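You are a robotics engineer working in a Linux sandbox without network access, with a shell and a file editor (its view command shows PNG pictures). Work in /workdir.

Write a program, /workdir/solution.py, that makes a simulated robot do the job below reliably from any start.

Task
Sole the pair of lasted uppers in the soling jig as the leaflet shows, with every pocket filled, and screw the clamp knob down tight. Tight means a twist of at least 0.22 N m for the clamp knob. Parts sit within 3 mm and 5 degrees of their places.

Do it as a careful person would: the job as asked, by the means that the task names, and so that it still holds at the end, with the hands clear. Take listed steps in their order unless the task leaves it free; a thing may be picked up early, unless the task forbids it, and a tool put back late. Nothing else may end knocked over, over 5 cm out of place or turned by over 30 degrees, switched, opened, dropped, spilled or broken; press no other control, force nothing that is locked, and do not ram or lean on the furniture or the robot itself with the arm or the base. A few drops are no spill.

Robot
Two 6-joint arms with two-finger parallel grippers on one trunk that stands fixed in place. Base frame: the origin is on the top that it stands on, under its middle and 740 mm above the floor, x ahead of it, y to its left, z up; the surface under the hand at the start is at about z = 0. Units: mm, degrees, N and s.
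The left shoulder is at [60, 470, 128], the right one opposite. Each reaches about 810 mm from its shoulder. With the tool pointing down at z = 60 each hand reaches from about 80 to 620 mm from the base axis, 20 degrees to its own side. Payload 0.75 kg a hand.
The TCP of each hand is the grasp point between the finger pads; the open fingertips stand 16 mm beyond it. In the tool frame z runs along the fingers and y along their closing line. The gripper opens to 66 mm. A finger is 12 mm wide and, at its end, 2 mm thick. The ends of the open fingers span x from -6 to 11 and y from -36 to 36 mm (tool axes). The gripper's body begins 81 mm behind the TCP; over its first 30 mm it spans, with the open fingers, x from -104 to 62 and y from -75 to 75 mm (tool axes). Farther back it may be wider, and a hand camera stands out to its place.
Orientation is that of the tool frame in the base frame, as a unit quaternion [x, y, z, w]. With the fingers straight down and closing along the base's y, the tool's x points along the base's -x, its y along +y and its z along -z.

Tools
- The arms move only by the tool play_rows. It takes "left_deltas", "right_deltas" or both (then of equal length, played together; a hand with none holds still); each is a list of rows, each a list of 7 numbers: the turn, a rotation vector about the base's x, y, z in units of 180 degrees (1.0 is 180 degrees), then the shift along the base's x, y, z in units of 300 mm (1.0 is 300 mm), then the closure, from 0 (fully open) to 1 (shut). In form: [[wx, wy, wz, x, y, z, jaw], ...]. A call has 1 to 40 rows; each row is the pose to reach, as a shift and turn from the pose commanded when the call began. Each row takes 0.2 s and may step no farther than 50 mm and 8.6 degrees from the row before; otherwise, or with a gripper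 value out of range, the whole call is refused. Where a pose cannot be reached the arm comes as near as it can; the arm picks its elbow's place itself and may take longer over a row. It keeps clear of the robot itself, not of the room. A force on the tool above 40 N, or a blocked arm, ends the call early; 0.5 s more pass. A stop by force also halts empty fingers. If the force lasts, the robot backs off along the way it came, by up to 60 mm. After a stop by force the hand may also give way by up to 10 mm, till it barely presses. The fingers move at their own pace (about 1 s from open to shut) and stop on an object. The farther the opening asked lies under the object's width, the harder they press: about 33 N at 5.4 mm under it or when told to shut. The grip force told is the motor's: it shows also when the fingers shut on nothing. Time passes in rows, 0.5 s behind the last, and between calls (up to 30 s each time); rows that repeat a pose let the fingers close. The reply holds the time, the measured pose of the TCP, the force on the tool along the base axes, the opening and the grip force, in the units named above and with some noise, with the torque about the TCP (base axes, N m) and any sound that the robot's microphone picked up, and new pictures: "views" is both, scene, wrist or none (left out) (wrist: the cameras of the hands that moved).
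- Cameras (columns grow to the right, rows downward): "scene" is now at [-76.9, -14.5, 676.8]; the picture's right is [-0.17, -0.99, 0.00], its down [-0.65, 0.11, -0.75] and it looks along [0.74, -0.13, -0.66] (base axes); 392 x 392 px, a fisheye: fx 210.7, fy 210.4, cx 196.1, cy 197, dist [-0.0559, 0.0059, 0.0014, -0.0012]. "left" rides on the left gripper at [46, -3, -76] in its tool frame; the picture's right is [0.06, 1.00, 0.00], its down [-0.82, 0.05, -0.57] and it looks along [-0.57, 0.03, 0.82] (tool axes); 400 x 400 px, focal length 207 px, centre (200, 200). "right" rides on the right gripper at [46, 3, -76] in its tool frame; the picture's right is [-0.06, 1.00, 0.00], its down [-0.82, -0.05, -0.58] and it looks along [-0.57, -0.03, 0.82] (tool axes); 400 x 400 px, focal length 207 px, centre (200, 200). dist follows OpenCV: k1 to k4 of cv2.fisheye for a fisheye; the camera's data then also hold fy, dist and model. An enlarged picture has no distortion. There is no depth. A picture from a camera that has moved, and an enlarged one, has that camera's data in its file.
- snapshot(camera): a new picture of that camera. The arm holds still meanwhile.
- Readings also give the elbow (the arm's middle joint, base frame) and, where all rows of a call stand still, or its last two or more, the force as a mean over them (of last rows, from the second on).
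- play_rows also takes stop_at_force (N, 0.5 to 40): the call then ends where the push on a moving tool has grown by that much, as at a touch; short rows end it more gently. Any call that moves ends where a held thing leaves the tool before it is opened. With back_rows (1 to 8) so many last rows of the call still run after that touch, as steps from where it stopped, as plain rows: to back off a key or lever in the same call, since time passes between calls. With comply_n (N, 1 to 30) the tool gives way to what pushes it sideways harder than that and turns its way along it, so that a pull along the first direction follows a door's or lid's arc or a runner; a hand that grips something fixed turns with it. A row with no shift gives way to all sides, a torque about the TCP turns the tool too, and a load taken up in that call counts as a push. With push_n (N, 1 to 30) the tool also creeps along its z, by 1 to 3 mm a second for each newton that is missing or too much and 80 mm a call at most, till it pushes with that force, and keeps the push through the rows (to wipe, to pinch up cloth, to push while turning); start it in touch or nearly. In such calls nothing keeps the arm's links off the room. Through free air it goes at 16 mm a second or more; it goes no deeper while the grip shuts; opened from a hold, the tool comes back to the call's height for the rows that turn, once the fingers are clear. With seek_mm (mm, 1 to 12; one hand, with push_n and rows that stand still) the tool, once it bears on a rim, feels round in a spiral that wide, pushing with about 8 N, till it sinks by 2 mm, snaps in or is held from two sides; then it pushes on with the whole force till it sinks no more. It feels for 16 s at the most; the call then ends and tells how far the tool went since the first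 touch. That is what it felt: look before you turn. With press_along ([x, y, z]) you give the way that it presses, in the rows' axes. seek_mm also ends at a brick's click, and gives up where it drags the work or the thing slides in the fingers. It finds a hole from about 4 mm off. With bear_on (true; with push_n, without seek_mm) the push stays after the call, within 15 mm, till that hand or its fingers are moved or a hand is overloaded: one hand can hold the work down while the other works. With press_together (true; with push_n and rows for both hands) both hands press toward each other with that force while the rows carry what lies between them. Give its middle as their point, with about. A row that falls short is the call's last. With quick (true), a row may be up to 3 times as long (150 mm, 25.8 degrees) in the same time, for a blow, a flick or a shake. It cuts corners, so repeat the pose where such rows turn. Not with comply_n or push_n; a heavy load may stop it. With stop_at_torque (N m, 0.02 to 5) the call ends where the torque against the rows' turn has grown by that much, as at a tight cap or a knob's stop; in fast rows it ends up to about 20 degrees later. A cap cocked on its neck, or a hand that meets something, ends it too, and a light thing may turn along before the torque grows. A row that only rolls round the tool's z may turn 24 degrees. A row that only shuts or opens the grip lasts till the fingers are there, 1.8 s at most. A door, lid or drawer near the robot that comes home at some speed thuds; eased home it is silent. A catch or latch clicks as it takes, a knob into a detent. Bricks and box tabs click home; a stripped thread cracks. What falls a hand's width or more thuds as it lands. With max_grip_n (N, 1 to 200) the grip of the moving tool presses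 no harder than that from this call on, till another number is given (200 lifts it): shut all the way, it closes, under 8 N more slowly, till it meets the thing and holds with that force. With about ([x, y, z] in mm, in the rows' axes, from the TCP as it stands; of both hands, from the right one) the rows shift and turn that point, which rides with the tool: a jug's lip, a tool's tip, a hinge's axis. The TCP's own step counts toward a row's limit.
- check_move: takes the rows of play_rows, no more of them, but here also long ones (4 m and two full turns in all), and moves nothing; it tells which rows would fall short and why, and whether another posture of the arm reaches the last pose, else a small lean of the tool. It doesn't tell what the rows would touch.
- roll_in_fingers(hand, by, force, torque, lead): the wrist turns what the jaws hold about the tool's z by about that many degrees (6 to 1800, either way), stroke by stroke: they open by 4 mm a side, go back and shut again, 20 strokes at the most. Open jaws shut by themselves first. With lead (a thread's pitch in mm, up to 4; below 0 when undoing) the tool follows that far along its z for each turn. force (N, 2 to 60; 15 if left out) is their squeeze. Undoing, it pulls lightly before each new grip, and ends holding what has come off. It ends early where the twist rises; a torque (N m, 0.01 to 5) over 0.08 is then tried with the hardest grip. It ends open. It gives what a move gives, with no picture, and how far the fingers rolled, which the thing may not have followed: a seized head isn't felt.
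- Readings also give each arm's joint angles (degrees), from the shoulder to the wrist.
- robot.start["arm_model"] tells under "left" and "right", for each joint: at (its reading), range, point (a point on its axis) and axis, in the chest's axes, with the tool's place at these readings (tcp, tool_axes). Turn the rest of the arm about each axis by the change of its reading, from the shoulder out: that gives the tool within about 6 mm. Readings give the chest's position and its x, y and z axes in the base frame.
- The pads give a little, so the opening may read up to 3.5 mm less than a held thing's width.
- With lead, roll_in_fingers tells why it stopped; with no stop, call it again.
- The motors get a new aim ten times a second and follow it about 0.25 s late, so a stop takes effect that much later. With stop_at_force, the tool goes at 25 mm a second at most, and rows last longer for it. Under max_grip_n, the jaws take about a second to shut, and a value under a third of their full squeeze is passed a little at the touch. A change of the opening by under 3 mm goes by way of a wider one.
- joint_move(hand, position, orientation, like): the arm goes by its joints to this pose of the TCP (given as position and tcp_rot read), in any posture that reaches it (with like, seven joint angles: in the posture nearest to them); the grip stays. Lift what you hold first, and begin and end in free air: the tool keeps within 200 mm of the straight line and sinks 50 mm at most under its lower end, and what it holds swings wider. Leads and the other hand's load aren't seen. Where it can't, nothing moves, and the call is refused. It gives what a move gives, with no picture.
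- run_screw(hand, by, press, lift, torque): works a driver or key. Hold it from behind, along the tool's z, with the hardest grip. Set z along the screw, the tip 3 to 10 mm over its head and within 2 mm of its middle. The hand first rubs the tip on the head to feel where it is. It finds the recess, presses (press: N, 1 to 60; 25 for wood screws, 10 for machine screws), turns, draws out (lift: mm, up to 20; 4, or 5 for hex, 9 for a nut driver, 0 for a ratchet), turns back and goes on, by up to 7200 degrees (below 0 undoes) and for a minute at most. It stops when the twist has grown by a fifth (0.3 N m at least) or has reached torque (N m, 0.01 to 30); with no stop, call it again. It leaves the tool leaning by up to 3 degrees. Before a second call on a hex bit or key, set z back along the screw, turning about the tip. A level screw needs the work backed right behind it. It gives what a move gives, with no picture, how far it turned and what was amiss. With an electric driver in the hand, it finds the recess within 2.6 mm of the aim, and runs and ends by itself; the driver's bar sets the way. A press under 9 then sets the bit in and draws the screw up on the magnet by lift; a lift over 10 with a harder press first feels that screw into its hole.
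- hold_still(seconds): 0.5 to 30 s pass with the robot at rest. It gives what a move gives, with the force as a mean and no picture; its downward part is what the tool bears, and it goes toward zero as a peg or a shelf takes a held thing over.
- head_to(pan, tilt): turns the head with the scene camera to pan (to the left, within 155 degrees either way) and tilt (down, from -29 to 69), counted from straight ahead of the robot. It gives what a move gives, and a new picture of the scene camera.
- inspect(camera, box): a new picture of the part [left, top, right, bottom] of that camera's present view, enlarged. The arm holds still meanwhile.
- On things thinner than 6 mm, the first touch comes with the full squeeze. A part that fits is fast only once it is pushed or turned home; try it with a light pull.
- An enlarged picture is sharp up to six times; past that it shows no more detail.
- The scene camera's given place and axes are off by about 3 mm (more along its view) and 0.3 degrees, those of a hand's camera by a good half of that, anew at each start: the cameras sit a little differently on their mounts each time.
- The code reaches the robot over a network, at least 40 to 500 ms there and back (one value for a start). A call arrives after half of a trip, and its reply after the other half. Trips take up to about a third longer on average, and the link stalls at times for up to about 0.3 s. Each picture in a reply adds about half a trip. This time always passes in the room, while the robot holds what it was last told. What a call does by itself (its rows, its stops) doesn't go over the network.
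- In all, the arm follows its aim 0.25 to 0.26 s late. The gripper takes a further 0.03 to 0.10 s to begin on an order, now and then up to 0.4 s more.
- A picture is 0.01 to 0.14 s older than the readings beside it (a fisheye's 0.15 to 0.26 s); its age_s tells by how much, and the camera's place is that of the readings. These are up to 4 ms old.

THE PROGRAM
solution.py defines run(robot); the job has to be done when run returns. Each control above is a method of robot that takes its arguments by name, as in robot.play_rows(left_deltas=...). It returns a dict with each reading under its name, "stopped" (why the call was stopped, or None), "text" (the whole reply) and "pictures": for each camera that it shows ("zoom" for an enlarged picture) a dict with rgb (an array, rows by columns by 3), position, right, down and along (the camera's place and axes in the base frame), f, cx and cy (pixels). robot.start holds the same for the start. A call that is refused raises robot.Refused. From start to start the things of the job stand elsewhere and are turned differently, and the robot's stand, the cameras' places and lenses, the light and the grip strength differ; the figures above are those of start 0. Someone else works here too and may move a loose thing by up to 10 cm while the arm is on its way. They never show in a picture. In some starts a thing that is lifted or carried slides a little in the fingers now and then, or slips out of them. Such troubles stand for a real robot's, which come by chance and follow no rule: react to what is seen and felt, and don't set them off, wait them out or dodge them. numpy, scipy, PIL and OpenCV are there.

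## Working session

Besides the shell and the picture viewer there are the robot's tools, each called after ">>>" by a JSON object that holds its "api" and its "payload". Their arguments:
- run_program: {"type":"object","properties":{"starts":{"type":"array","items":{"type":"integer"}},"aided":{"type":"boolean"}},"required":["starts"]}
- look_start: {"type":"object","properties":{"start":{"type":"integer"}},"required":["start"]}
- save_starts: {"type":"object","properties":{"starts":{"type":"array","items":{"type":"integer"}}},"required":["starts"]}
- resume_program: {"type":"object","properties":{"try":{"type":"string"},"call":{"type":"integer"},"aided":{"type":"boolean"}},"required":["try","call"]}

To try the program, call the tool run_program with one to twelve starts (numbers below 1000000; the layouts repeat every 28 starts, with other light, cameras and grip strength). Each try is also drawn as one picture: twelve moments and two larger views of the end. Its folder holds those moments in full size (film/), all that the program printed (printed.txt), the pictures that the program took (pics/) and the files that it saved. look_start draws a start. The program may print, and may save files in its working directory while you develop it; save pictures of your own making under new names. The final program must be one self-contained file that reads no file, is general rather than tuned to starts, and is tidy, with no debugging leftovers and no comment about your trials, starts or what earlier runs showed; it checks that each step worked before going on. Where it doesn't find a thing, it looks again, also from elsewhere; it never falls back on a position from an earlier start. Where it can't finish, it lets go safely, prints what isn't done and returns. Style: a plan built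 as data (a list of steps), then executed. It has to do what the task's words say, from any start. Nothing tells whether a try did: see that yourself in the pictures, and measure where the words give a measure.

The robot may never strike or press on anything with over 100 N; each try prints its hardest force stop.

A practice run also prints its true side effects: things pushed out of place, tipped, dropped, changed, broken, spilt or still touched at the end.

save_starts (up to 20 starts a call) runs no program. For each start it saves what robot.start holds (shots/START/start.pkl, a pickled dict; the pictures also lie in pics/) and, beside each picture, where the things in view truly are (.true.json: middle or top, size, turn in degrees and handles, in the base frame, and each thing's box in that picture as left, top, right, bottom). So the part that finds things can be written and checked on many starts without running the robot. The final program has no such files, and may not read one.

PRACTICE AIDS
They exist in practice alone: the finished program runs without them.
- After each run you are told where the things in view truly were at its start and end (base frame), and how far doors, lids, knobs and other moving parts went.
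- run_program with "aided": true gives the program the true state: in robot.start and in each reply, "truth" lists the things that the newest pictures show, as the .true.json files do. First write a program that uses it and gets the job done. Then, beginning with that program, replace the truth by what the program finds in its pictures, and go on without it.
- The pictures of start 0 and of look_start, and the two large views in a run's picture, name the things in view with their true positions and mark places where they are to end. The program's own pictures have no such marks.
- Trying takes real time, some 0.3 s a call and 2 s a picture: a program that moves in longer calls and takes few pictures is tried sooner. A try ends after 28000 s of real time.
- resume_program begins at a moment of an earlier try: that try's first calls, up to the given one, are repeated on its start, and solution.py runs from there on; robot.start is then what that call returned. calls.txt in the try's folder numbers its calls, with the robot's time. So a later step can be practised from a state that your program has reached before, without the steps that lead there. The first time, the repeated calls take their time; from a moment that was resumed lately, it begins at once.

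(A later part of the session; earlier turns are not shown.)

```bash
cd /workdir; cat src/f_plan.py
```

```text
# ---------------------------------------------------------------- choosing grips and ways

Grasp = namedtuple('Grasp', 'tool width cost')
Choice = namedtuple('Choice', 'cost arm grasp turn tool place_turn', defaults=[None] * 5)
Rake = namedtuple('Rake', 'cost arm tool gap way')
NO_CHOICE = Choice(np.inf)
LEANS, CANTS = (0, -6, 6, -12, 12, -20, 20, -28, 28, -36, 36), (0, -8, 8, -15, 15, -22, 22)


@cache
def grasps(kind):
    """The tool poses, in a kind's own frame, that it can be held with: leaning about the closing line, or canted across it."""
    result = []
    for grip, lean, cant in product(kind.grips, LEANS, CANTS[:1] if kind.round else CANTS):
        drop = grip.width * np.tan(np.radians(abs(cant)))
        lower_tip = min(grip.tips, kind.height - (3.7 if cant else 2.2) - drop)
        if lower_tip >= 0.5:
            R = turn('z', grip.yaw) @ DOWN @ turn('x', cant) @ turn('y', lean)
            tips = carry(R, FINGERTIP)
            tool = shift(grip.x, grip.y, lower_tip + drop / 2) @ shift(*-tips.mean(0)[:2], -tips[:, 2].min()) @ R
            result.append(Grasp(tool, grip.width, grip.cost + (lean / 15) ** 2 + (ROUGH + (cant / 10) ** 2 if cant else 0)))
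    return result


def station_cost(arm, ground, points, T, rise):
    """How awkward it is for the tool to come down to T from that much higher."""
    slack = arm.slack(arm.solve(T))
    if slack < 0:
        return np.inf
    room = ground.room(carry(T, points))
    if room < 0:
        return np.inf
    slack = min(slack, arm.slack(arm.solve(shift(z=rise) @ T)))
    return 12 / (1 + room) + 20 / (4 + slack) if slack >= 0 else np.inf


def by_cost(choices):
    return sorted((choice for choice in choices if choice.cost < np.inf), key=lambda choice: choice.cost)


def stations(holds, ground, kind, T, rise=30):
    """The ways in which these holds (arm, grasp) fit a part at T."""
    found = []
    for arm, grasp in holds:
        points = hand_points(grasp.width + 5)
        for angle in kind.turns:
            tool = T @ turn('z', angle) @ grasp.tool
            found.append(Choice(grasp.cost + station_cost(arm, ground, points, tool, rise), arm, grasp, angle, tool))
    return by_cost(found)


def pairings(picks, places):
    """The ways to pick a part up with a hold that also serves to put it down."""
    best = {(place.arm, id(place.grasp)): place for place in reversed(places)}
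    pairs = ((pick, best.get((pick.arm, id(pick.grasp)), NO_CHOICE)) for pick in picks)
    return by_cost(pick._replace(cost=pick.cost + place.cost - pick.grasp.cost, place_turn=place.turn) for pick, place in pairs)


def permitted(choices):
    return (choice for choice in choices if not choice.arm.barred(choice.tool, choice.grasp.width + 12))


def holds_in(choices):
    return list({(choice.arm, id(choice.grasp)): (choice.arm, choice.grasp) for choice in choices}.values())


def free_spots(ground, kind, near):
    """Some poses near a point at which a part can lie on the table with room all round."""
    grid = sorted(((x, y) for x in range(185, 440, 30) for y in range(-420, 421, 30)
                   if np.hypot(x - 60, abs(y) - 470) > 240), key=lambda p: norm(np.subtract(p, near)))
    yaws = [0] if kind.round else range(0, 360 // len(kind.turns), 45)
    margin = skin(prism(grown(kind.blocks[0][0], 6), 1, 3), 6)
    spots = (flat(x, y, 0, yaw) for x, y in grid for yaw in yaws)
    return list(islice((spot for spot in spots if ground.room(carry(spot, margin)) >= 11), 12 * len(yaws)))


def relay(holds, ground, part, places):
    """The best way to move a part to a free spot from which it can be put in its place: (cost, choice, spot)."""
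    kind, best = part.kind, (np.inf, None, None)
    picks = list(islice(permitted(stations(holds, ground, kind, part.pose())), 4))
    if picks and places:
        for spot in free_spots(ground, kind, (200, (picks[0].arm.shoulder[1] + places[0].arm.shoulder[1]) * 0.3)):
            first = pairings(picks, stations(holds_in(picks), ground, kind, spot))
            second = pairings(stations(holds_in(places)[:4], ground, kind, spot), places)
            if first and second and first[0].cost + second[0].cost < best[0]:
                best = first[0].cost + second[0].cost, first[0], spot
    return best


def rakes(arms, ground, part):
    """The ways to set the fingertips down behind a low part, and to draw it over the table to where a grip fits."""
    kind, found = part.kind, []
    body, gap = carry(part.pose(), kind.skin), 0.3 * kind.grips[0].width
    points = hand_points(gap)
    for bearing in range(0, 360, 12) if kind.height < 30 else ():
        way, aside = turn('z', bearing)[:3, :2].T
        moves = [shift(*far * way) for far in (0, 25, 50, 75, 100)]
        if min(ground.room(carry(move, body + [0, 0, 1])) for move in moves[1:]) < 3:
            continue
        for askew, lean, yaw in product((0, -24, 24, -48, 48, -72, 72), (20, 35, 45, 53), (0, 180, -25, 25, 155, 205)):
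            R = turn('z', bearing + askew) @ turn('y', lean) @ turn('z', yaw) @ DOWN
            tool = shift(*part.middle() + [0, 0, max(2.0, kind.height - 7)] - min(carry(R, points), key=lambda point: point[2])) @ R
            fingers = carry(tool, points)
            gaps = fingers[fingers[:, 2] < kind.height, None] - body
            tool = shift(*-way * (2 + (gaps @ way)[np.abs(gaps @ aside) < 4].max())) @ tool
            for arm in arms:
                if station_cost(arm, ground, points, tool, 30) < np.inf:
                    cost = max(station_cost(arm, ground, points, move @ tool, 30) for move in moves)
                    found.append(Rake(cost + (lean + abs(askew) + abs(wrap(yaw, 180))) / 20, arm, tool, gap, 100 * way))
    holds = list(product(arms, grasps(kind)))
    return (rake for rake in by_cost(found)
            if not rake.arm.barred(rake.tool, gap) and stations(holds, ground, kind, shift(*0.7 * rake.way) @ part.pose()))


def raised(arm, T, height, pull=0.0):
    """The joints for the tool at least this high above T, drawn toward the shoulder as far as it takes."""
    toward = np.r_[unit(arm.shoulder[:2] - T[:2, 3]), 0]
    for extra in range(0, 200, 10):
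        joints = arm.solve(shift(*(toward * (pull + extra))) @ shift(z=max(0.0, height - T[2, 3])) @ T)
        if arm.slack(joints) >= -2:
            return joints
    return None


def between(arm, a, b):
    """Evenly spaced joints from a (left out) to b."""
    tools = [arm.forward(a + (b - a) * share) for share in np.linspace(0, 1, 7)]
    steps = np.array([untwist(inv(one) @ other) for one, other in zip(tools, tools[1:])])
    count = int(6 * max(norm(steps[:, :3]).max() / 38, norm(steps[:, 3:]).max() / 7)) + 1
    return [a + (b - a) * (k + 1) / count for k in range(count)]


def route(arm, ground, points, goal):
    """The lowest way to these joints on which the points (tool frame) keep clear of everything."""
    start, end = arm.pose(), arm.pose(joints=goal)
    ends = [carry(T, points[::40]) for T in (start, end)]
    best, lowest = (-np.inf, None), min(start[2, 3], end[2, 3])
    ways = [(height, pull) for height in (0, 90, 120, 150, 180, 215, 250, 300) for pull in (0, 70, 150) if not 0 < height < lowest]
    for height, pull in sorted(ways, key=lambda way: way[0] + way[1]):
        corners = [arm.joints, raised(arm, start, height, pull), raised(arm, end, height, pull), goal]
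        if any(corner is None for corner in corners):
            continue
        path = [joints for a, b in zip(corners, corners[1:]) if norm(a - b) > 0.3 for joints in between(arm, a, b) + [b]] or [goal]
        spare = 0.0
        for a, b in zip([arm.joints] + path, path):
            for share in (0.33, 0.67, 1.0):
                T = arm.pose(joints=a + (b - a) * share)
                away = min(norm(carry(T, points[::40]) - there).max() for there in ends)
                need = np.clip((away - 12) / 4, 0, 15)
                if need:
                    spare = min(spare, ground.room(carry(shift(z=-need) @ T, points)) - min(need, 11))
            if spare <= best[0]:
                break
        if spare > -1:
            return path
        best = max(best, (spare, path), key=lambda entry: entry[0])
    if best[0] < -7:
        raise Trouble('there is no clear way')
    return best[1]
```

```bash
cd /workdir; sed -n 1,300p src/g_job.py
```

```text
# ---------------------------------------------------------------- the job

Step = namedtuple('Step', 'action name side kind base seat entry', defaults=[None] * 5)
"""Put a part of a kind on the base at the seat (in the base's frame); it is guided over the last entry mm."""


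def soling_plan():
    def pocket(side, centre):
        return shift(centre[0], centre[1] * SIDES[side], MIDSOLE_BED - POCKET_DEPTH)

    def place(side, name, *details):
        return Step('place', f'{side} {name}', side, *details)

    steps = [Step('prepare', 'finding the things')]
    steps += [place(side, 'outsole', OUTSOLE[side], 'jig', shift(2.6, 62 * sign, PLATE_TOP), 6) for side, sign in SIDES.items()]
    steps += [place(side, 'midsole', MIDSOLE[side], f'{side} outsole', shift(z=OUTSOLE_FLOOR), 6) for side in SIDES]
    steps += [place(side, kind.name, kind, f'{side} midsole', pocket(side, centre), POCKET_DEPTH)
              for kind, centre in ((SHANK, SHANK_POCKET), (LIGHT, LIGHT_POCKET)) for side in SIDES]
    steps += [place(side, f'{where} pad', PAD, f'{side} midsole', pocket(side, centre), POCKET_DEPTH)
              for side in SIDES for where, centre in zip(('heel', 'outer', 'inner'), ROUND_POCKETS)]
    steps += [place(side, 'upper', UPPER[side], f'{side} midsole', shift(z=MIDSOLE_BED), 6) for side in SIDES]
    steps += [place(side, 'cap', CAP, f'{side} upper', shift(NECK[0], NECK[1] * sign, CAP_SEAT), NECK_TOP - CAP_SEAT)
              for side, sign in SIDES.items()]
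    steps += [Step('place', 'press bar', None, BAR, 'jig', flat(STUD_X, 0, BAR_SEAT, 90), STUD_TOP - BAR_SEAT),
              Step('place', 'clamp knob', None, KNOB, 'jig', shift(STUD_X, 0, THREAD_START), STUD_TOP - THREAD_START),
              Step('tighten', 'tightening', base='clamp knob'),
              Step('check_clamp', 'checking the clamp', base='clamp knob'),
              Step('clear_hands', 'clearing the hands')]
    return steps


PLAN = soling_plan()
SEATED = [0.4, 0.4, 0.2, 0.1, 0.1, 0.3]  # how closely a part keeps to its seat
PROBES = (0, 0, 1.5, -1.5, 0, 2.5, -2.5, 0)  # offsets along the camera's line of sight, where it judges worst
STROKE, PITCH, TIGHT = 300.0, 1.25, 0.42  # the twist that counts as tight leaves room for the wrist's friction
VANTAGES = ((0, 10, -40), (80, 15, -100), (-60, 22, -60), (-140, 22, -50), (30, 25, -30), (-100, 12, -60), (120, 22, -70),
            (-30, 28, -90), (0, 5, 0), (90, 5, 0), (-90, 5, 0), (180, 5, 0))  # the left hand's yaw, lean and the lean's bearing


def sinks(step):
    """Whether the part goes wholly into a pocket, where the fingertips cannot follow it."""
    return step.entry == step.kind.height


def ideal(name):
    """Where the part of a step belongs, in the jig's frame."""
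    step = next((step for step in PLAN if step.name == name), None)
    return ideal(step.base) @ step.seat if step else np.eye(4)


def proud(part, seat):
    """How far the highest point of a part's lower edge stands above its seat."""
    return carry(inv(seat) @ part.pose(), at_height(part.kind.blocks[0][0], 0))[:, 2].max()


def likeness(part, before, after):
    """How alike the near top edge of a held part shows in two pictures; it moves far if the part swings in the fingers."""
    way = unit(inv(part.local())[:2, 0])
    edge = [*(way * ((part.kind.blocks[0][0] @ way).max() - 0.5)), part.kind.height - 0.3]
    centre = before.pixels(carry(inv(part.parent.mount()) @ part.local(), [edge]))[0] + [0, 2]

    def slopes(view, half):
        grid = np.stack(np.meshgrid(np.arange(-10, 11), np.arange(-half, half + 1)), 2)
        return np.diff(np.log(view.colours(centre + grid) + 10), axis=0)

    return cv2.matchTemplate(slopes(after, 5), slopes(before, 4), cv2.TM_CCOEFF_NORMED).max()


class Job:
    """Carries out the steps of the plan."""

    def __init__(self, robot):
        self.robot, self.belief = robot, Belief()
        self.arms = [Arm(robot, side, self.belief) for side in SIDES]
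        self.scene = Scene(robot, self.belief, [step.kind for step in PLAN if step.kind])
        self.placed, self.failed_holds, self.mishaps = {'jig': self.scene.jig}, set(), 0

    # getting about

    def held(self, arm):
        return next((part for part in self.scene.parts if part.known and part.parent is arm), None)

    @staticmethod
    def rest(arm):
        return arm.solve(shift(230, 560 * SIDES[arm.side], 330) @ DOWN)

    def park(self, arm):
        if norm(arm.joints - self.rest(arm)) > 10:
            self.drive(arm, self.rest(arm))

    def drive(self, arm, joints):
        part = self.held(arm)
        points = hand_points(max(arm.gap, FULL_GAP * (1 - arm.closure)))
        if part:
            points = np.vstack([points, carry(part.local(), part.kind.skin)])
        arm.follow(route(arm, self.scene.ground(part), points, joints))

    @staticmethod
    def rise(arm, height):
        """Go straight up; after a stop, this also makes the commanded pose known again."""
        T = arm.pose()
        stages = [raised(arm, T, T[2, 3] + height * share) for share in np.linspace(0.2, 1, 5)]
        arm.follow([joints for joints in stages if joints is not None] or [arm.joints], learn=arm.synced)
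        if not arm.synced:
            arm.jump(arm.joints)

    def travel(self, arm, T, gap=None):
        """Go to T, or as near as the arm reaches, with the other arm out of the way; the fingers go to the gap meanwhile."""
        if gap is not None:
            arm.closure = closure_for(gap)
        for other in self.arms:
            if other is not arm:
                self.park(other)
        joints = raised(arm, T, 0)
        if joints is None:
            raise Trouble('the pose is out of reach')
        self.drive(arm, joints)

    # finding things

    def vantages(self, arm, point, distance):
        """Tool poses, with room all round, from which the hand's camera looks at a point in various ways."""
        sign, ground = SIDES[arm.side], self.scene.ground()
        for yaw, lean, bearing in VANTAGES:
            R = turn('z', sign * bearing) @ turn('y', -lean) @ turn('z', sign * (yaw - bearing)) @ DOWN
            eye = point - distance * carry(R, [-0.2, 0, 0.98])
            T = shift(*(eye - carry(R, arm.mount()[:3, 3]))) @ R
            if arm.slack(arm.solve(T)) >= 0 and ground.room(carry(shift(z=-20) @ T, hand_points(FULL_GAP))) >= 15 and not arm.barred(T, FULL_GAP):
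                yield T

    def nearest_first(self, point):
        return sorted(self.arms, key=lambda arm: norm(arm.shoulder - point))

    def prepare(self, step):
        scene = self.scene
        for arm in self.arms:
            arm.jump(self.rest(arm))
        views = scene.tiles()
        scene.find_fixtures(views)
        scene.find_parts(views, scene.head_camera, ['head'])
        for arm in self.arms:
            self.calibrate(arm)
        self.search()

    def survey(self):
        """Find the loose parts anew; those that lie elsewhere than before may have fallen, and need a closer look."""
        scene = self.scene
        lying_about = [part for part in scene.loose() if not part.known or part.parent is None]
        before = [(part.kind, part.middle()) for part in lying_about if part.known and not part.unsure]
        for part in lying_about:
            part.known = False
        scene.find_parts(scene.tiles(), scene.head_camera, ['head'])
        self.search()
        for part in lying_about:
            part.unsure = part.known and (part.middle()[2] > 1 or all(
                norm(part.middle() - middle) > 10 for kind, middle in before if kind is part.kind))

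    def search(self):
        """Look with the hands' cameras for the parts that the head does not see."""
        scene = self.scene
        corners = [carry(scene.leaflet.pose(), [110, y, 0]) for y in (-260, 260)]
        others = [np.array([x, y * sign, 0]) for x, y in ((420, 500), (380, 260), (120, 200)) for sign in (-1, 1)]
        for point in corners + [carry(scene.jig.pose(), [0, y, 20]) for y in (-60, 60)] + others:
            if not scene.missing():
                break
            arm = self.nearest_first(point)[0]
            for T in islice(self.vantages(arm, point, 330), 1):
                self.travel(arm, T, FULL_GAP)
                self.find_by_hand(arm)

    def find_by_hand(self, arm):
        self.scene.find_parts([arm.view()], lambda view, values: arm.camera(values), arm.groups)

    def examine(self, part):
        """Look from several sides at a part that may lie aslant, on something, or otherwise than the head saw it."""
        ground, point = self.scene.ground(part), part.middle()
        part.put(part.pose() if part.parent else ground.resting(part.kind, levelled(part.pose())), free(4, 6))
        for arm, T in islice(((arm, T) for arm in self.nearest_first(point) for T in self.vantages(arm, point, 210)), 3):
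            self.travel(arm, T, FULL_GAP)
            try:
                self.observe(arm, [part], search=20)
            except Trouble:
                part.known = False
                self.find_by_hand(arm)
                if not part.known:
                    raise
                part.loosen(free(2, 4))
        in_the_open = ground.room(carry(levelled(part.pose()), part.kind.feet + [0, 0, 0.5])) >= 2
        if in_the_open or part.middle()[2] < 2.5 and tilt_of(part.pose()) < 200 / part.kind.length:
            part.put(levelled(part.pose()), lying(1, 1))
        part.unsure = False

    def calibrate(self, arm):
        """Learn the arm's errors from looks at the jig in various postures."""
        jig, count = self.scene.jig, 0
        for T in self.vantages(arm, carry(jig.pose(), [0, 10 * SIDES[arm.side], 10]), 330):
            self.travel(arm, T)
            view = arm.view()
            if not count:
                self.fit_mount(arm, view)
            rolls = [{(arm.groups[0], 5): roll} for roll in ((0,) if count else (-5, 0, 5))]
            fit = self.scene.look(arm, view, [jig], 24 if count else 40, rolls, (10, 5, 3, 2), near=0)
            if fit.score[jig] > 0.5:
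                self.belief.accept(fit)
                count += 1
            if count == 5:
                break
        if count < 2:
            raise Trouble(f'the {arm.side} hand does not see the jig')

    def fit_mount(self, arm, view):
        """Learn how the camera sits on the hand from the outlines of the fingers."""
        def layout_from(values):
            return [(view, FINGERS[s], inv(arm.mount(values)) @ shift(y=s * arm.gap / 2), True) for s in (-1, 1)]

        offsets = product((-3, 0, 3), (-3, 0, 3), (-8, -4, 0, 4, 8))
        guesses = [{(arm.groups[2], axis): offset for axis, offset in enumerate(xyz)} for xyz in offsets]
        self.belief.accept(self.belief.fit(arm.groups[2:], layout_from, guesses=guesses))

    def observe(self, arm, focus, search=0, least=0.4):
        """Look at these things with the hand's camera and take in what is seen; after mishaps, fainter outlines will do."""
        view, fits = arm.view(), []
        for reach in sorted({search, 10, 30}):
            fits.append(self.scene.look(arm, view, focus, reach))
            if fits[-1].score[focus[0]] > 0.72:
                break
        fit = max(fits, key=lambda fit: fit.score[focus[0]] - fit.surprise / 100)
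        if fit.score[focus[0]] < least * max(0.65, 1 - 0.18 * self.mishaps):
            raise Trouble(f'the {focus[0].kind.name} is not where it should be')
        self.belief.accept(fit)
        return view

    def step_back(self, arm):
        """Move the hand so that its camera sees aslant what lies below the fingers."""
        T, ground = arm.pose(), self.scene.ground()
        back = unit(T[:3, 0] * [1, 1, 0])
        for way, lift in ((60, 0), (60, 25), (35, 0)):
            goal = shift(*(way * back)) @ shift(z=lift) @ T
            if arm.slack(arm.solve(goal)) >= 0 and ground.room(carry(goal, hand_points(FULL_GAP))) >= 8:
                return self.travel(arm, goal, FULL_GAP)

    # picking and placing

    def candidates(self, step):
        """The loose parts that suit a step. One that has fallen on something comes first; else each side keeps to its own."""
        parts = [part for part in self.scene.loose(step.kind) if part.known]
        if not parts:
            raise Trouble(f'no {step.kind.name} is in sight')
        for part in parts:
            if part.unsure:
                self.examine(part)
        count = sum(other.kind is step.kind and other.side == step.side and other.name not in self.placed for other in PLAN)
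        perched = [part for part in parts if part.middle()[2] > 2.5]
        return perched or sorted(parts, key=lambda part: -SIDES.get(step.side, 0) * part.pose()[1, 3])[:count]

    def placings(self, step, holds, ground):
        """The ways in which these holds fit a part on its way into a step's seat."""
        lift = step.entry + 0.6 - step.kind.grips[0].tips if sinks(step) else 0
        return stations(holds, ground, step.kind, shift(z=lift) @ self.placed[step.base].pose() @ step.seat, step.entry + 6)

    def choose(self, step):
        """The part for a step, how to move it, and a spot on the table if it has to be set down on the way."""
        holds = [(arm, grasp) for arm, grasp in product(self.arms, grasps(step.kind)) if (arm, id(grasp)) not in self.failed_holds]
        exact = [(arm, grasp) for arm, grasp in holds if grasp.cost < ROUGH]
        options = []
        for part in self.candidates(step):
            ground = self.scene.ground(part)
            places = self.placings(step, exact, ground)
            choice = next(permitted(pairings(stations(exact, ground, step.kind, part.pose()), places)), NO_CHOICE)
            options.append((choice.cost, part, choice, None))
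            if choice.cost > 14:
                cost, first_leg, spot = relay(holds, ground, part, places)
                options.append((max(14, cost - 4), part, first_leg, spot))
            if choice.cost < 6:
                break
        cost, *best = min(options, key=lambda option: option[0])
        if cost == np.inf:
            self.rake(best[0])
            raise Trouble(f'no grip fitted the {step.kind.name} where it lay')
        return best

    def rake(self, part):
        """Draw a part over the table, out into the open, if there is a way."""
        for _, arm, tool, gap, way in islice(rakes(self.arms, self.scene.ground(part), part), 1):
            tool = shift(*-part.middle()) @ tool
            self.travel(arm, shift(*part.middle() + [0, 0, part.kind.height + 50]) @ tool, gap)
            part.loosen(lying(3, 3))
            self.observe(arm, [part], search=20)
            tool = shift(*part.middle()) @ tool
            arm.come_down(shift(z=15) @ tool, 2, 3)
            arm.go(tool, 3, learn=False)
            arm.go(shift(*way) @ tool, 5, learn=False)
            arm.go(shift(*0.9 * way + [0, 0, 25]) @ tool, 8, learn=False)

    def pick(self, part, choice):
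        arm, grasp, kind = choice.arm, choice.grasp, part.kind

        def goal(height):
```

```bash
cd /workdir; sed -n 300,580p src/g_job.py
```

```text
        def goal(height):
            return part.pose() @ shift(z=height) @ turn('z', choice.turn) @ grasp.tool

        room = self.scene.ground(part).room(carry(goal(0), hand_points(grasp.width + 5)))
        above = kind.height + 7 - carry(grasp.tool, hand_points(grasp.width + 12))[:, 2].min()
        self.travel(arm, goal(above + 60), grasp.width + 5 + np.clip(room - 1, 0, 7))
        part.loosen(lying(3, 3))
        part.unsure = True
        self.observe(arm, [part], search=20)
        self.failed_holds.add((arm, id(grasp)))
        arm.go(goal(above))
        part.loosen(lying(1, 1))
        self.observe(arm, [part])
        if norm((arm.pose() - goal(above))[:2, 3]) > 1.5:
            arm.come_down(goal(above - 2), 2, 4)
        arm.come_down(goal(0.5), 2.5)
        if (arm.pose() - goal(0.5))[2, 3] > 5:
            raise Trouble(f'the fingers do not get down round the {kind.name}')
        arm.set_gap(0)
        if not grasp.width - 4.5 < arm.gap < grasp.width + 4:
            raise Trouble(f'the fingers did not close on the {kind.name}')
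        found, pivot = inv(arm.pose()) @ part.pose() @ turn('z', choice.turn), grasp.tool @ shift(*FINGERTIP.mean(0))
        miss = untwist(inv(pivot) @ grasp.tool @ found @ pivot) * [1, 0, 1, 0.5, 1, 0]
        about = 0.2 if kind.round else np.clip(kind.length / 60, 0.7, 2)
        part.put(inv(grasp.tool) @ pivot @ twist(miss) @ inv(pivot), [1.2, 0.7, 1.2, about, about, about], arm, pivot)
        part.width, part.unsure = grasp.width, False
        self.failed_holds.clear()
        arm.go(shift(z=25) @ arm.pose(), 8)

    def lay_down(self, part, spot):
        """Set a held part on the table, and let go."""
        arm = part.parent
        goal = spot @ inv(part.local())
        self.travel(arm, shift(z=30) @ goal)
        arm.go(shift(z=-4) @ goal, 4, learn=False)
        arm.set_gap(part.width + 9)
        part.put(spot, lying(2, 2))
        self.rise(arm, 45)

    def insert(self, part, choice, step):
        """Work a held part into its seat, and let go. A part that sinks goes in gently, till the fingertips meet the rim."""
        arm, base, entry = choice.arm, self.placed[step.base], step.entry
        seat = step.seat @ turn('z', choice.place_turn)

        def goal(height):
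            return shift(z=height) @ base.pose() @ seat @ inv(part.local())

        def observe(slide, least=0.4):
            part.loosen(free(slide, 0 if part.kind.round else slide * part.kind.length / 100))
            return self.observe(arm, [part, base], least=least)

        self.travel(arm, goal(entry + 30))
        if base is not self.scene.jig:
            base.loosen(lying(0.3, 0.3))
        observe(1.0)
        astray = (base.pose() @ seat - self.scene.jig.pose() @ ideal(step.name))[:3, 3] * [1, 1, 0]
        lead, views = astray * (0.0 if sinks(step) else -0.5), []  # a large part draws the sole back toward the middle of its play
        print('   astray', astray.round(1))
        for attempt, probe in enumerate(PROBES):
            arm.go(goal(entry + 7), 8)
            views.append(observe(0.5))
            stop = entry - carry(inv(part.local()), FINGERTIP)[:, 2].min()
            heights = (entry + 2, stop + 0.2, stop - 1.3) if sinks(step) else (entry + 2, entry - 6, -2.5)
            probe, push, pace = (-0.6, 0, 0.36) if sinks(step) else (probe, 4, 0.8)
            aside = unit(arm.pose()[:3, 0] * [1, 1, 0]) * probe
            arm.wiggle_in(*(shift(*lead + aside) @ goal(height) for height in heights), min(1.6 + 0.2 * attempt, 2.2), push, pace)
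            view = observe(0.0, 0.2) if sinks(step) else observe(0.5)
            miss = (part.pose() - base.pose() @ seat)[:3, 3] - aside
            print('   miss', untwist(inv(base.pose() @ seat) @ part.pose()).round(1), 'proud', round(miss[2] - stop if sinks(step) else proud(part, base.pose() @ seat), 1), 'stop', round(stop, 1), arm.force, 'like', round(likeness(part, views[0], view), 2) if sinks(step) else '')
            if not sinks(step):
                if proud(part, base.pose() @ seat) < min(0.52 + 0.06 * attempt, 0.72) * entry:
                    break
            elif likeness(part, views[0], view) < 0.27:
                raise Trouble(f'the {part.kind.name} has swung in the fingers')
            elif miss[2] < min(stop + 1.8, entry - max(2.5 - 0.5 * attempt, 1.5)) and norm(miss[:2]) < 2.2:
                break
            lead -= [*np.clip(0.5 * miss[:2], -1.5, 1.5), 0.8 * (attempt < 4 and norm(miss[:2]) < 1.2)]
        else:
            raise Trouble(f'the {part.kind.name} does not go into its place')
        arm.set_gap(part.width + 5)
        part.put(seat, [0.6, 0.6, 2.5, 2, 2, 1.5], base)
        part.unsure = True

    def feels_flush(self, part, choice):
        """Press a part down into its pocket with the fingertips, which must then be level with the pocket's rim."""
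        arm, base, kind = choice.arm, part.parent, part.kind

        def goal(height):
            return base.pose() @ part.before @ shift(z=kind.height - kind.grips[0].tips + height) @ choice.grasp.tool

        arm.go(goal(14), 6)
        arm.set_gap(1)
        depth = 2.5
        for attempt in range(4):
            arm.wiggle_in(goal(7), goal(2), goal(-depth), 1.0 + 0.4 * attempt, 3)
            height = carry(inv(base.pose() @ part.before) @ arm.pose(), FINGERTIP)[:, 2].min() - kind.height
            print('   touch', round(height, 1), arm.force)
            depth += 1.0 if arm.force[2] > 8 else 3.0
            arm.go(goal(20), 8)
            if -5 < height < 2.0:
                return True
        return False

    def looks_seated(self, part, choice, step):
        arm = choice.arm
        self.rise(arm, 30)
        self.step_back(arm)
        self.observe(arm, [part], least=0.3)
        print('   rests', self.belief[part.name].round(1), round(proud(part, part.parent.pose() @ part.before), 1))
        return proud(part, part.parent.pose() @ part.before) < max(4.0, 0.3 * step.entry)

    def fetch(self, step):
        """Bring a part to a step's seat, by way of the table if no one grip does it, and check that it is down."""
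        part, choice, spot = self.choose(step)
        if spot is not None:
            self.pick(part, choice)
            self.lay_down(part, spot @ turn('z', choice.place_turn))
            part, choice, spot = self.choose(step)
            if spot is not None:
                raise Trouble(f'the {step.kind.name} still lies awkwardly')
        self.pick(part, choice)
        self.insert(part, choice, step)
        if not (self.feels_flush(part, choice) if sinks(step) else self.looks_seated(part, choice, step)):
            raise Trouble(f'the {step.kind.name} is not down in its place')
        return part

    def already_sunk(self, step):
        """The part that sight and touch show to have gone into a step's pocket in a mishap, or None."""
        base, kind = self.placed[step.base], step.kind
        part = min(self.scene.loose(kind), key=lambda part: (
            (not part.unsure, norm((part.pose() - base.pose() @ step.seat)[:2, 3])) if part.known else (False, 100)))
        holds = [(arm, grasp) for arm, grasp in product(self.arms, grasps(kind)) if grasp.cost < ROUGH]
        for choice in self.placings(step, holds, self.scene.ground(part))[:1]:
            self.travel(choice.arm, shift(z=35) @ choice.tool, choice.grasp.width + 12)
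            view = self.observe(choice.arm, [base], least=0.3)
            print('   sunk?', round(view.tint(carry(inv(choice.arm.camera()) @ base.pose() @ step.seat, kind.face), kind.rgb), 2))
            if view.tint(carry(inv(choice.arm.camera()) @ base.pose() @ step.seat, kind.face), kind.rgb) > 0.4:
                part.put(step.seat @ turn('z', choice.turn), SEATED, base)
                part.unsure = True
                if self.feels_flush(part, choice):
                    return part
        return None

    def place(self, step):
        part = (self.already_sunk(step) if self.mishaps and sinks(step) else None) or self.fetch(step)
        part.put(part.before @ twist(self.belief[part.name] * [1, 1, 0, 0, 0, 1]), SEATED, part.parent)
        part.done, self.placed[step.name] = True, part

    # tightening

    def wrench(self, knob):
        """The arm and the tool's pose, in the knob's frame, from which the last joint has a long stroke about its axis."""
        for lean in range(9):
            for arm in self.nearest_first(knob.middle()):
                way = carry(inv(knob.pose()), arm.shoulder)
                tool = shift(z=11) @ turn('z', np.degrees(np.arctan2(way[1], way[0]))) @ turn('y', lean) @ DOWN @ shift(z=-14)
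                if min(arm.slack(arm.solve(shift(z=z) @ knob.pose() @ tool @ turn('z', 90))) for z in (0, 10)) >= 2:
                    roll = arm.solve(knob.pose() @ tool)[5] * arm.sense[5]
                    return arm, tool @ turn('z', -STROKE / 2 - roll)
        raise Trouble('the knob is out of reach')

    def bar_askew(self, arm):
        """By how many degrees the hand's camera sees the bar turned out of its place."""
        bar = self.placed['press bar']
        bar.loosen([0.3, 0.3, 0, 0, 0, 8])
        self.belief.accept(self.scene.look(arm, arm.view(), [bar], guesses=[{(bar.name, 5): yaw} for yaw in range(-21, 22, 7)]))
        print('   bar', round(wrap(yaw_of(bar.local()) - 90, 180), 1), bar.local()[:3, 3].round(1))
        return wrap(yaw_of(bar.local()) - 90, 180)

    def turn_bar(self, degrees):
        """Take hold of the bar beside the knob, and turn it about the stud."""
        bar = self.placed['press bar']
        choice = next(permitted(stations(product(self.arms, grasps(BAR)), self.scene.ground(bar), BAR, bar.pose())), None)
        if choice:
            arm = choice.arm
            self.travel(arm, shift(z=30) @ choice.tool, choice.grasp.width + 14)
            arm.come_down(shift(z=2) @ choice.tool, 2)
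            arm.set_gap(0)
            arm.go(bar.pose() @ turn('z', degrees) @ inv(bar.pose()) @ arm.pose(), 2)
            arm.set_gap(choice.grasp.width + 14)
            self.rise(arm, 40)

    def stroke(self, arm, knob, tool):
        """Grip the knob, turn it as far as the wrist goes, and let go; whether it has got tight."""
        arm.come_down(knob.pose() @ tool, 1.5, 2)
        arm.set_gap(0)
        if not knob.width - 4.5 < arm.gap < knob.width + 2.5 or carry(inv(knob.pose()) @ arm.pose(), FINGERTIP)[:, 2].min() < 3:
            raise Trouble('the fingers did not close well on the knob')
        first, tight = arm.joints[5], False
        try:
            arm.roll(STROKE, 6, stop_at_torque=0.12)
        except Trouble:
            for _ in range(60):
                if arm.twist > TIGHT or arm.joints[5] * arm.sense[5] > 168 or arm.gap < knob.width - 4.5:
                    break
                arm.roll(3, 1.5)
                print(f'   tw {abs(arm.joints[5] - first):.1f} lag {abs(arm.aim[5] - arm.joints[5]):.1f} {arm.twist:.2f} gap {arm.gap}')
            tight = arm.twist > TIGHT and arm.gap >= knob.width - 4.5
        print('   stroke', round(abs(arm.joints[5] - first)), round(arm.twist, 2), (arm.pose()[:3, 3] - knob.pose()[:3, 3]).round(1), knob.pose()[2, 3].round(1))
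        knob.before = shift(z=-PITCH * abs(arm.joints[5] - first) / 360) @ knob.before
        arm.set_gap(knob.width + 12)
        if not arm.synced:
            self.rise(arm, 30)
        return tight

    def tighten(self, step):
        knob = self.placed[step.base]
        arm, tool = self.wrench(knob)
        print('  wrench', arm.side, np.degrees(np.arccos(-tool[2, 2])))
        self.travel(arm, shift(z=22) @ knob.pose() @ tool, knob.width + 12)
        for _ in range(14):
            knob.loosen([0, 0, 0.25, 0, 0, 0])
            self.observe(arm, [knob], least=0.3)
            askew = self.bar_askew(arm)
            if abs(askew) > 3.5:
                self.turn_bar(-askew)
                raise Trouble('the bar had turned')
            if self.stroke(arm, knob, tool):
                return
            arm.follow(between(arm, arm.joints, arm.solve(shift(z=9) @ knob.pose() @ tool)), learn=False)
        raise Trouble('the knob does not get tight')

    def check_clamp(self, step):
        knob = self.placed[step.base]
        arm, tool = self.wrench(knob)
        self.travel(arm, shift(z=30) @ knob.pose() @ tool, FULL_GAP)
        self.step_back(arm)
        knob.loosen([0, 0, 2, 0, 0, 0])
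        self.observe(arm, [knob], least=0.3)
        print('   tight', knob.pose()[2, 3].round(1))
        if knob.local()[2, 3] > BAR_SEAT + BAR.height + 5.5 or abs(self.bar_askew(arm)) > 5:
            raise Trouble('the knob and the bar do not sit right')

    # when something goes wrong

    def empty_hand(self, arm):
        """Get a hand empty and up in free air, from whatever state."""
        part = self.held(arm)
        if part and arm.gap < part.width - 5:
            part.known, part = False, None
        if not part and arm.closure == 1:
            arm.set_gap(arm.gap + 8)
        if arm.pose()[2, 3] < 200 or not arm.synced:
            self.rise(arm, 45)
        if part:
            ground, points = self.scene.ground(part), hand_points(part.width + 9)
            spots = [spot @ turn('z', t) for spot in free_spots(ground, part.kind, (220, 0.5 * arm.shoulder[1])) for t in part.kind.turns]
            self.lay_down(part, min(spots, key=lambda spot: station_cost(arm, ground, points, spot @ inv(part.local()), 30)))

    def clear_hands(self, step=None):
        for arm in self.arms:
            self.empty_hand(arm)
        for arm in self.arms:
            self.park(arm)

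    def carry_out(self, step):
        """Do a step; after a mishap, take stock and begin it again."""
        for mishaps in range(8):
            self.mishaps = mishaps
            try:
                if mishaps and self.scene.leaflet.known:
                    self.clear_hands()
                    self.survey()
                getattr(self, step.action)(step)
                return True
            except (Trouble, self.robot.Refused) as trouble:
                print(f'{step.name}: {trouble}')
        return False


def run(robot):
    job = Job(robot)
    for number, step in enumerate(PLAN):
        if not job.carry_out(step):
            print('Not done:', ', '.join(step.name for step in PLAN[number:-1]))
            if job.scene.leaflet.known:
                job.carry_out(PLAN[-1])
            return
```

```bash
cd /workdir; cat src/c_arm.py; cat src/a_geo.py
```

```text
# ---------------------------------------------------------------- the arms

SIDES = {'left': 1, 'right': -1}
DOWN = turn('y', 180)
FULL_GAP = 66.0
CAMERA_MOUNT = {'left': twist([46.78, -2.82, -75.81, -28.09, -26.41, 83.66]),
                'right': twist([46.60, 2.91, -76.05, -26.84, -28.53, 90.24])}


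def closure_for(gap):
    return float(np.clip(1 - gap / FULL_GAP, 0, 1))


class Trouble(Exception):
    """A step did not go as it should."""


class Arm:
    """One arm: its kinematics, the estimate of its errors, and moves that make up for joint friction."""

    UPPER_ARM, BEND, FOREARM, HAND = 305.85, 11.23, 300.0, 199.8
    SAG = np.array([0.0, 0.175, 0.13, 0.6, 0.4, 0.0])
    FRICTION = np.array([0.11, 1.12, 0.25, 0.14, 0.15, 0.17])
    ERROR_SPREAD = [1.5, 1.0, 1.0, 4.0, 4.0, 4.0, 9.0, 5.0, 5.0, 0.5, 0.5, 0.3, 0.06, 0.06, 0.4, 0.4]
    MOUNT_SPREAD = [1.2, 1.2, 3.0, 0.2, 0.2, 0.2]
    DRIFT_SPREAD = [0.4, 0.4, 0.4, 0.08, 0.08, 0.08]

    def __init__(self, robot, side, belief):
        self.robot, self.side, self.belief = robot, side, belief
        model = robot.start['arm_model'][side]
        self.shoulder = np.array(model['point'][1]) + np.round(robot.start['chest position'])
        self.sense = np.array([-1, 1, 1, -1, 1, -1.0]) if model['axis'][0][2] < 0 else np.ones(6)
        self.limits = np.array(model['range'])[[0, 1, 3, 4, 5, 6]]
        self.groups = [side + ' errors', side + ' drift', side + ' mount']
        for group, spread in zip(self.groups, (self.ERROR_SPREAD, self.DRIFT_SPREAD, self.MOUNT_SPREAD)):
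            belief.reset(group, spread)
        self.heading, self.bias = np.zeros(6), np.zeros(6)
        self.closure, self.synced = 0.0, False
        self.read(robot.start)
        self.aim = self.last_look = self.joints
        self.told_mount = inv(self.forward(self.joints)) @ View(robot.start['pictures'][side]).given

    # kinematics

    def frames(self, joints):
        """The elbow, the wrist and the tool, without errors."""
        q = joints * self.sense
        waist = pose(self.shoulder) @ turn('z', q[0])
        elbow = waist @ turn('y', q[1] + self.BEND) @ shift(z=self.UPPER_ARM)
        wrist = elbow @ turn('y', q[2] - self.BEND) @ shift(z=self.FOREARM) @ turn('z', q[3])
        return elbow, wrist, wrist @ turn('y', q[4]) @ turn('z', q[5]) @ shift(z=self.HAND)

    def forward(self, joints):
        return self.frames(joints)[2]

    def inverse(self, T):
        wrist = T[:3, 3] - T[:3, 2] * self.HAND - self.shoulder
        far, a, b = norm(wrist), self.UPPER_ARM, self.FOREARM
        if not 60 < far < a + b - 0.5:
            return None
        waist = np.degrees(np.arctan2(wrist[1], wrist[0]))
        slope = np.degrees(np.arctan2(norm(wrist[:2]), wrist[2]))
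        upper = slope - np.degrees(np.arccos((a * a + far * far - b * b) / (2 * a * far)))
        fore = slope + np.degrees(np.arccos((b * b + far * far - a * a) / (2 * b * far)))
        M = (turn('z', waist) @ turn('y', fore)).T[:3, :3] @ T[:3, :3]
        hand = np.degrees([np.arctan2(M[1, 2], M[0, 2]), np.arccos(np.clip(M[2, 2], -1, 1)), np.arctan2(M[2, 1], -M[2, 0])])
        return np.r_[waist, upper - self.BEND, fore - upper + self.BEND, hand] * self.sense

    def gravity(self, joints):
        """Roughly the torque (N m) that the arm's weight puts on each joint."""
        elbow, wrist, tool = self.frames(joints)
        e, w = elbow[:3, 3], wrist[:3, 3]
        hand = w + 80 * tool[:3, 2]
        levers = [0.52 * (e - self.shoulder) + 0.7 * ((e + w) / 2 - self.shoulder) + 0.9 * (hand - self.shoulder),
                  0.35 * (w - e) + 0.9 * (hand - e), 0.9 * (hand - w), 0.9 * (hand - w)]
        axes = [elbow[:3, 1], elbow[:3, 1], wrist[:3, 2], wrist[:3, 1]]
        torques = [9.81e-3 * (lever[0] * axis[1] - lever[1] * axis[0]) for lever, axis in zip(levers, axes)]
        return np.r_[0, torques, 0] * self.sense

    def _errors(self, joints, values):
        errors = values[self.groups[0]]
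        offsets = errors[:6] + np.r_[0, errors[12:], 0] * self.gravity(joints)
        return offsets, pose(self.shoulder) @ twist(errors[6:12]) @ pose(-self.shoulder), twist(values[self.groups[1]])

    def pose(self, values=None, joints=None):
        """Where the tool truly is, as far as known."""
        joints = self.joints if joints is None else joints
        offsets, base, drift = self._errors(joints, values or self.belief)
        return base @ self.forward(joints + offsets) @ drift

    def mount(self, values=None):
        return CAMERA_MOUNT[self.side] @ twist((values or self.belief)[self.groups[2]])

    def solve(self, T):
        """The joint readings that truly put the tool at T, or None."""
        _, base, drift = self._errors(self.joints, self.belief)
        joints = self.inverse(inv(base) @ T @ inv(drift))
        return None if joints is None else joints - self._errors(joints, self.belief)[0]

    def slack(self, joints):
        """How many degrees these joints keep from their limits and from a straight elbow or wrist."""
        if joints is None:
            return -99.0
        inside = np.minimum(joints - self.limits[:, 0], self.limits[:, 1] - joints).min()
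        return min(inside - 4, joints[2] - self.BEND - 10, joints[4] - 10, 100 - abs(joints[3]))

    # readings

    def read(self, reply):
        side = self.side
        joints = np.array(reply[side + '_joint angles'])[[0, 1, 3, 4, 5, 6]]
        told = pose(reply[side + '_position'], Rotation.from_quat(reply[side + '_tcp_rot']).as_matrix())
        weights = 1 / np.array([0.12, 0.12, 0.12, 0.1, 0.1, 0.1])
        miss = [untwist(inv(told) @ self.forward(joints + step)) * weights for step in np.vstack([np.zeros(6), np.eye(6) * 0.1])]
        J = (np.array(miss[1:]) - miss[0]).T / 0.1
        self.joints = joints - np.linalg.solve(J.T @ J + np.eye(6) / 0.05 ** 2, J.T @ miss[0])
        self.gap, self.grip = reply[side + '_finger_gap'], reply[side + '_finger_force']
        self.force = np.array(reply.get(side + '_mean force', reply[side + '_wrist_force']))
        self.twist = -np.dot(reply[side + '_torque'], told[:3, 2])
        self.reply = reply

    # moves

    def _aims(self, path):
        """What to command so that the joints follow this path in spite of sag and friction."""
        before, aims = self.joints, []
        for joints in path:
            moving = np.abs(joints - before) > 0.12
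            self.heading = np.where(moving, np.sign(joints - before), self.heading)
            before = np.where(moving, joints, before)
            aims.append(joints - self._lag(joints))
        return aims

    def _lag(self, joints):
        return self.SAG * self.gravity(joints) - self.FRICTION * self.heading + self.bias

    def _steps(self, before, aim):
        """Joint aims from before (left out) to aim, close enough together for rows."""
        step = untwist(inv(self.forward(before)) @ self.forward(aim))
        if norm(step[:3]) < 48 and norm(step[3:]) < 8.3 and np.abs(aim - before).max() < 30:
            return [aim]
        return self._steps(before, (before + aim) / 2) + self._steps((before + aim) / 2, aim)

    def _rows(self, aims, closure):
        start, spin, rows = self.forward(self.aim), np.zeros(3), []
        for T in map(self.forward, aims):
            short = untwist(T @ inv(start))[3:]
            spin = min(short, short - 360 * unit(short), key=lambda turned: norm(turned - spin))
            rows.append([*(spin / 180), *((T - start)[:3, 3] / 300), closure])
        return {self.side + '_deltas': np.array(rows).tolist()}

    def barred(self, T, gap):
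        """Whether the robot keeps the tool from coming down to T, or a little beyond, as too near to its own body."""
        for post, far in ((self.shoulder[:2], 235), (np.zeros(2), 150)):
            if norm(post - T[:2, 3]) < far:
                descent = [self.solve(shift(*(3 * unit(post - T[:2, 3])), z) @ T) for z in (90, 45, 15, -3)]
                if any(joints is None for joints in descent):
                    return True
                path = [*np.linspace(self.joints, descent[0], 7)[1:], *descent[1:]]
                answer = self.robot.check_move(**self._rows([joints - self._lag(joints) for joints in path], closure_for(gap)))
                return bool(re.search(r'fall short: row [\d, ]*[6-9]', answer['text']))
        return False

    def send(self, aims, **options):
        """Play joint aims as rows."""
        aims = [step for before, aim in zip([self.aim] + aims, aims) for step in self._steps(before, aim)]
        for first in range(0, len(aims), 40):
            chunk = aims[first:first + 40]
            self.read(self.robot.play_rows(**self._rows(chunk, self.closure), **options))
            self.aim = chunk[-1]
            behind = norm((self.forward(self.joints) - self.forward(self.aim))[:3, 3])
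            if self.reply['stopped'] or behind > 45 or 'out of reach' in self.reply['text']:
                self.aim, self.synced = self.joints, False
                raise Trouble('the move ended early: ' + str(self.reply['stopped'] or 'the arm fell short'))

    def follow(self, path, learn=True, **options):
        """Go through these joint readings."""
        self.send(self._aims(path), **options)
        if learn:
            self.bias += np.clip(0.5 * (self.joints - self.aim - self._lag(self.joints)), -0.3, 0.3)

    def jump(self, joints):
        """Go by the joints, in free air; this also makes the commanded pose known."""
        aim = self._aims([joints])[0]
        T = self.forward(aim)
        like = np.insert(aim, 2, 0.0).tolist()
        self.read(self.robot.joint_move(hand=self.side, position=T[:3, 3].tolist(), like=like,
                                        orientation=Rotation.from_matrix(T[:3, :3]).as_quat().tolist()))
        self.aim, self.synced = aim, True

    def line(self, goal, step=25.0, start=None):
        """The joints along the straight way to a true pose."""
        start = self.pose() if start is None else start
        way, spin = goal[:3, 3] - start[:3, 3], untwist(goal @ inv(start))[3:]
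        count = int(max(norm(way) / step, norm(spin) / 6)) + 1
        shares = np.arange(1, count + 1) / count
        path = [self.solve(pose(start[:3, 3] + s * way, (twist([0, 0, 0, *(s * spin)]) @ start)[:3, :3])) for s in shares]
        if min(map(self.slack, path)) < -4:
            raise Trouble('the pose is out of reach')
        return path

    def go(self, goal, step=25.0, **options):
        self.follow(self.line(goal, step), **options)

    def come_down(self, goal, across, upright=1.6):
        """Sink slowly to a true pose. Friction spoils short moves back, so a miss is made good from above."""
        for tries_left in (3, 2, 1, 0):
            self.go(goal, 4.0)
            miss = self.pose()[:3, 3] - goal[:3, 3]
            astray = norm(miss[:2]) > across or miss[2] < -upright
            if not tries_left or not astray and miss[2] < upright:
                break
            if astray:
                self.go(shift(z=9) @ goal, 5.0, learn=False)

    def wiggle_in(self, above, inside, home, radius, push, pace=0.8):
        """Sink from above to home while the waist and the wrist sway the tool in small circles, widest till inside.

        Then press down by so many mm of command, and ease off again.
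        """
        lead, sinking, rest = self.line(above, 3.0), self.line(inside, pace / radius, above), self.line(home, 1.5, inside)
        path = np.array(lead + sinking + rest + rest[-1:])
        here = self.forward(sinking[0])[:2, 3]
        J = np.array([self.forward(sinking[0] + step)[:2, 3] - here for step in 0.1 * np.eye(6)]).T / 0.1
        free_joints = np.diag([1, 0, 0, 0.3, 1, 0])
        sway = free_joints @ J.T @ inv(J @ free_joints @ J.T)
        for k in range(len(sinking) + len(rest) - 1):
            size, phase = min(1.0, (k + 1) / 4) if k < len(sinking) else 0.5, k * 2 * np.pi / 6
            path[len(lead) + k] += size * (radius * sway @ [np.cos(phase), np.sin(phase)] + np.eye(6)[5] * 0.7 * np.sin(0.7 * phase))
        aims = self._aims(path)
        inward = 0.26 * unit(self.shoulder[:2] - home[:2, 3])
        down = self.solve(shift(*inward, -1) @ home) - rest[-1]
        self.send([*aims, *(aims[-1] + down * push * share for share in (0.5, 1, 1, 1, 0.5, 0) if push)])

    def roll(self, degrees, pace, **options):
        """Turn the last joint alone, clockwise as seen along the tool."""
        count = int(abs(degrees) / pace + 0.99)
        self.send([self.aim + np.eye(6)[5] * self.sense * degrees * (k + 1) / count for k in range(count)], **options)

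    def set_gap(self, gap):
        self.closure = closure_for(gap)
        self.send([self.aim])

    # pictures

    def view(self):
        """A picture of the hand's camera."""
        view = View(self.robot.snapshot(camera=self.side)['pictures'][self.side])
        joints = self.inverse(view.given @ inv(self.told_mount))
        if joints is not None and np.abs(wrap(joints - self.joints)).max() < 1:
            self.joints = self.joints + wrap(joints - self.joints)
        self.belief.fade(self.groups[1], np.exp(-norm(self.joints - self.last_look) / 40), self.DRIFT_SPREAD)
        self.last_look = self.joints
        return view

    def camera(self, values=None):
        return self.pose(values) @ self.mount(values)
import re
from collections import namedtuple
from functools import cache
from itertools import cycle, islice, product

import cv2
import numpy as np
from scipy.optimize import linprog
from scipy.spatial import ConvexHull
from scipy.spatial.transform import Rotation


# ---------------------------------------------------------------- geometry (mm; poses are 4 x 4)

def pose(p=(0, 0, 0), R=None):
    T = np.eye(4)
    T[:3, 3] = p
    if R is not None:
        T[:3, :3] = R
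    return T


def turn(axis, degrees):
    c, s = np.cos(np.radians(degrees)), np.sin(np.radians(degrees))
    i, j = {'x': (1, 2), 'y': (2, 0), 'z': (0, 1)}[axis]
    T = np.eye(4)
    T[i, i], T[i, j], T[j, i], T[j, j] = c, -s, s, c
    return T


def shift(x=0.0, y=0.0, z=0.0):
    return pose((x, y, z))


def flat(x, y, z, yaw):
    return shift(x, y, z) @ turn('z', yaw)


def twist(v):
    """The pose of a shift (mm) and a rotation vector (degrees)."""
    return pose(v[:3], cv2.Rodrigues(np.radians(np.asarray(v[3:6], float)))[0])


def untwist(T):
    return np.r_[T[:3, 3], Rotation.from_matrix(T[:3, :3]).as_rotvec(degrees=True)]


def inv(T):
    return np.linalg.inv(T)


def carry(T, points):
    return np.asarray(points, float) @ T[:3, :3].T + T[:3, 3]


def yaw_of(T):
    return np.degrees(np.arctan2(T[1, 0], T[0, 0]))


def levelled(T):
    return flat(*T[:2, 3], 0, yaw_of(T))


def tilt_of(T):
    return np.degrees(np.arccos(np.clip(T[2, 2], -1, 1)))


def wrap(degrees, period=360.0):
    return (degrees + period / 2) % period - period / 2


def norm(v):
    return np.linalg.norm(v, axis=-1)


def unit(v):
    return v / (norm(v)[..., None] + 1e-12)


def circle(radius, count=24, x=0.0, y=0.0):
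    a = np.arange(count) * 2 * np.pi / count
    return np.c_[x + radius * np.cos(a), y + radius * np.sin(a)]


def rectangle(length, width, x=0.0, y=0.0):
    return np.array([[1, -1], [1, 1], [-1, 1], [-1, -1]]) * [length / 2, width / 2] + [x, y]


def at_height(outline, z):
    return np.c_[outline, np.full(len(outline), float(z))]


def prism(outline, low, high):
    return np.vstack([at_height(outline, low), at_height(outline, high)])


def grown(outline, by):
    """A closed anticlockwise outline, moved outward."""
    along = unit(np.roll(outline, -1, 0) - outline)
    out = np.c_[along[:, 1], -along[:, 0]]
    mitre = out + np.roll(out, 1, 0)
    return outline + by * mitre / np.sum(mitre * out, 1)[:, None]


def oval(length, width, squareness, x=0.0, count=24):
    c = circle(1.0, count)
    return np.sign(c) * np.abs(c) ** (2 / squareness) * [length / 2, width / 2] + [x, 0]


def mirrored(points):
    """The same outline or line on the other side of the x axis, running the same way round."""
    points = np.array(points, float)[::-1]
    points[:, 1] *= -1
    return points


def band(outer, inner):
    return np.vstack([outer, outer[:1], inner[:1], inner[::-1]])


def bevelled(outline, height, bevel):
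    return np.vstack([prism(outline, bevel, height - bevel), prism(grown(outline, -bevel), 0, height)])


def skin(corners, spacing):
    """Points all over the convex hull of these corners."""
    points = []
    for a, b, c in corners[ConvexHull(corners, qhull_options='QJ').simplices]:
        n = int(max(norm(b - a), norm(c - a), norm(c - b)) / spacing) + 1
        points += [a + (b - a) * i / n + (c - a) * j / n for i in range(n + 1) for j in range(n + 1 - i)]
    _, first = np.unique(np.round(np.array(points) / spacing), axis=0, return_index=True)
    return np.vstack([corners, np.array(points)[first]])
```

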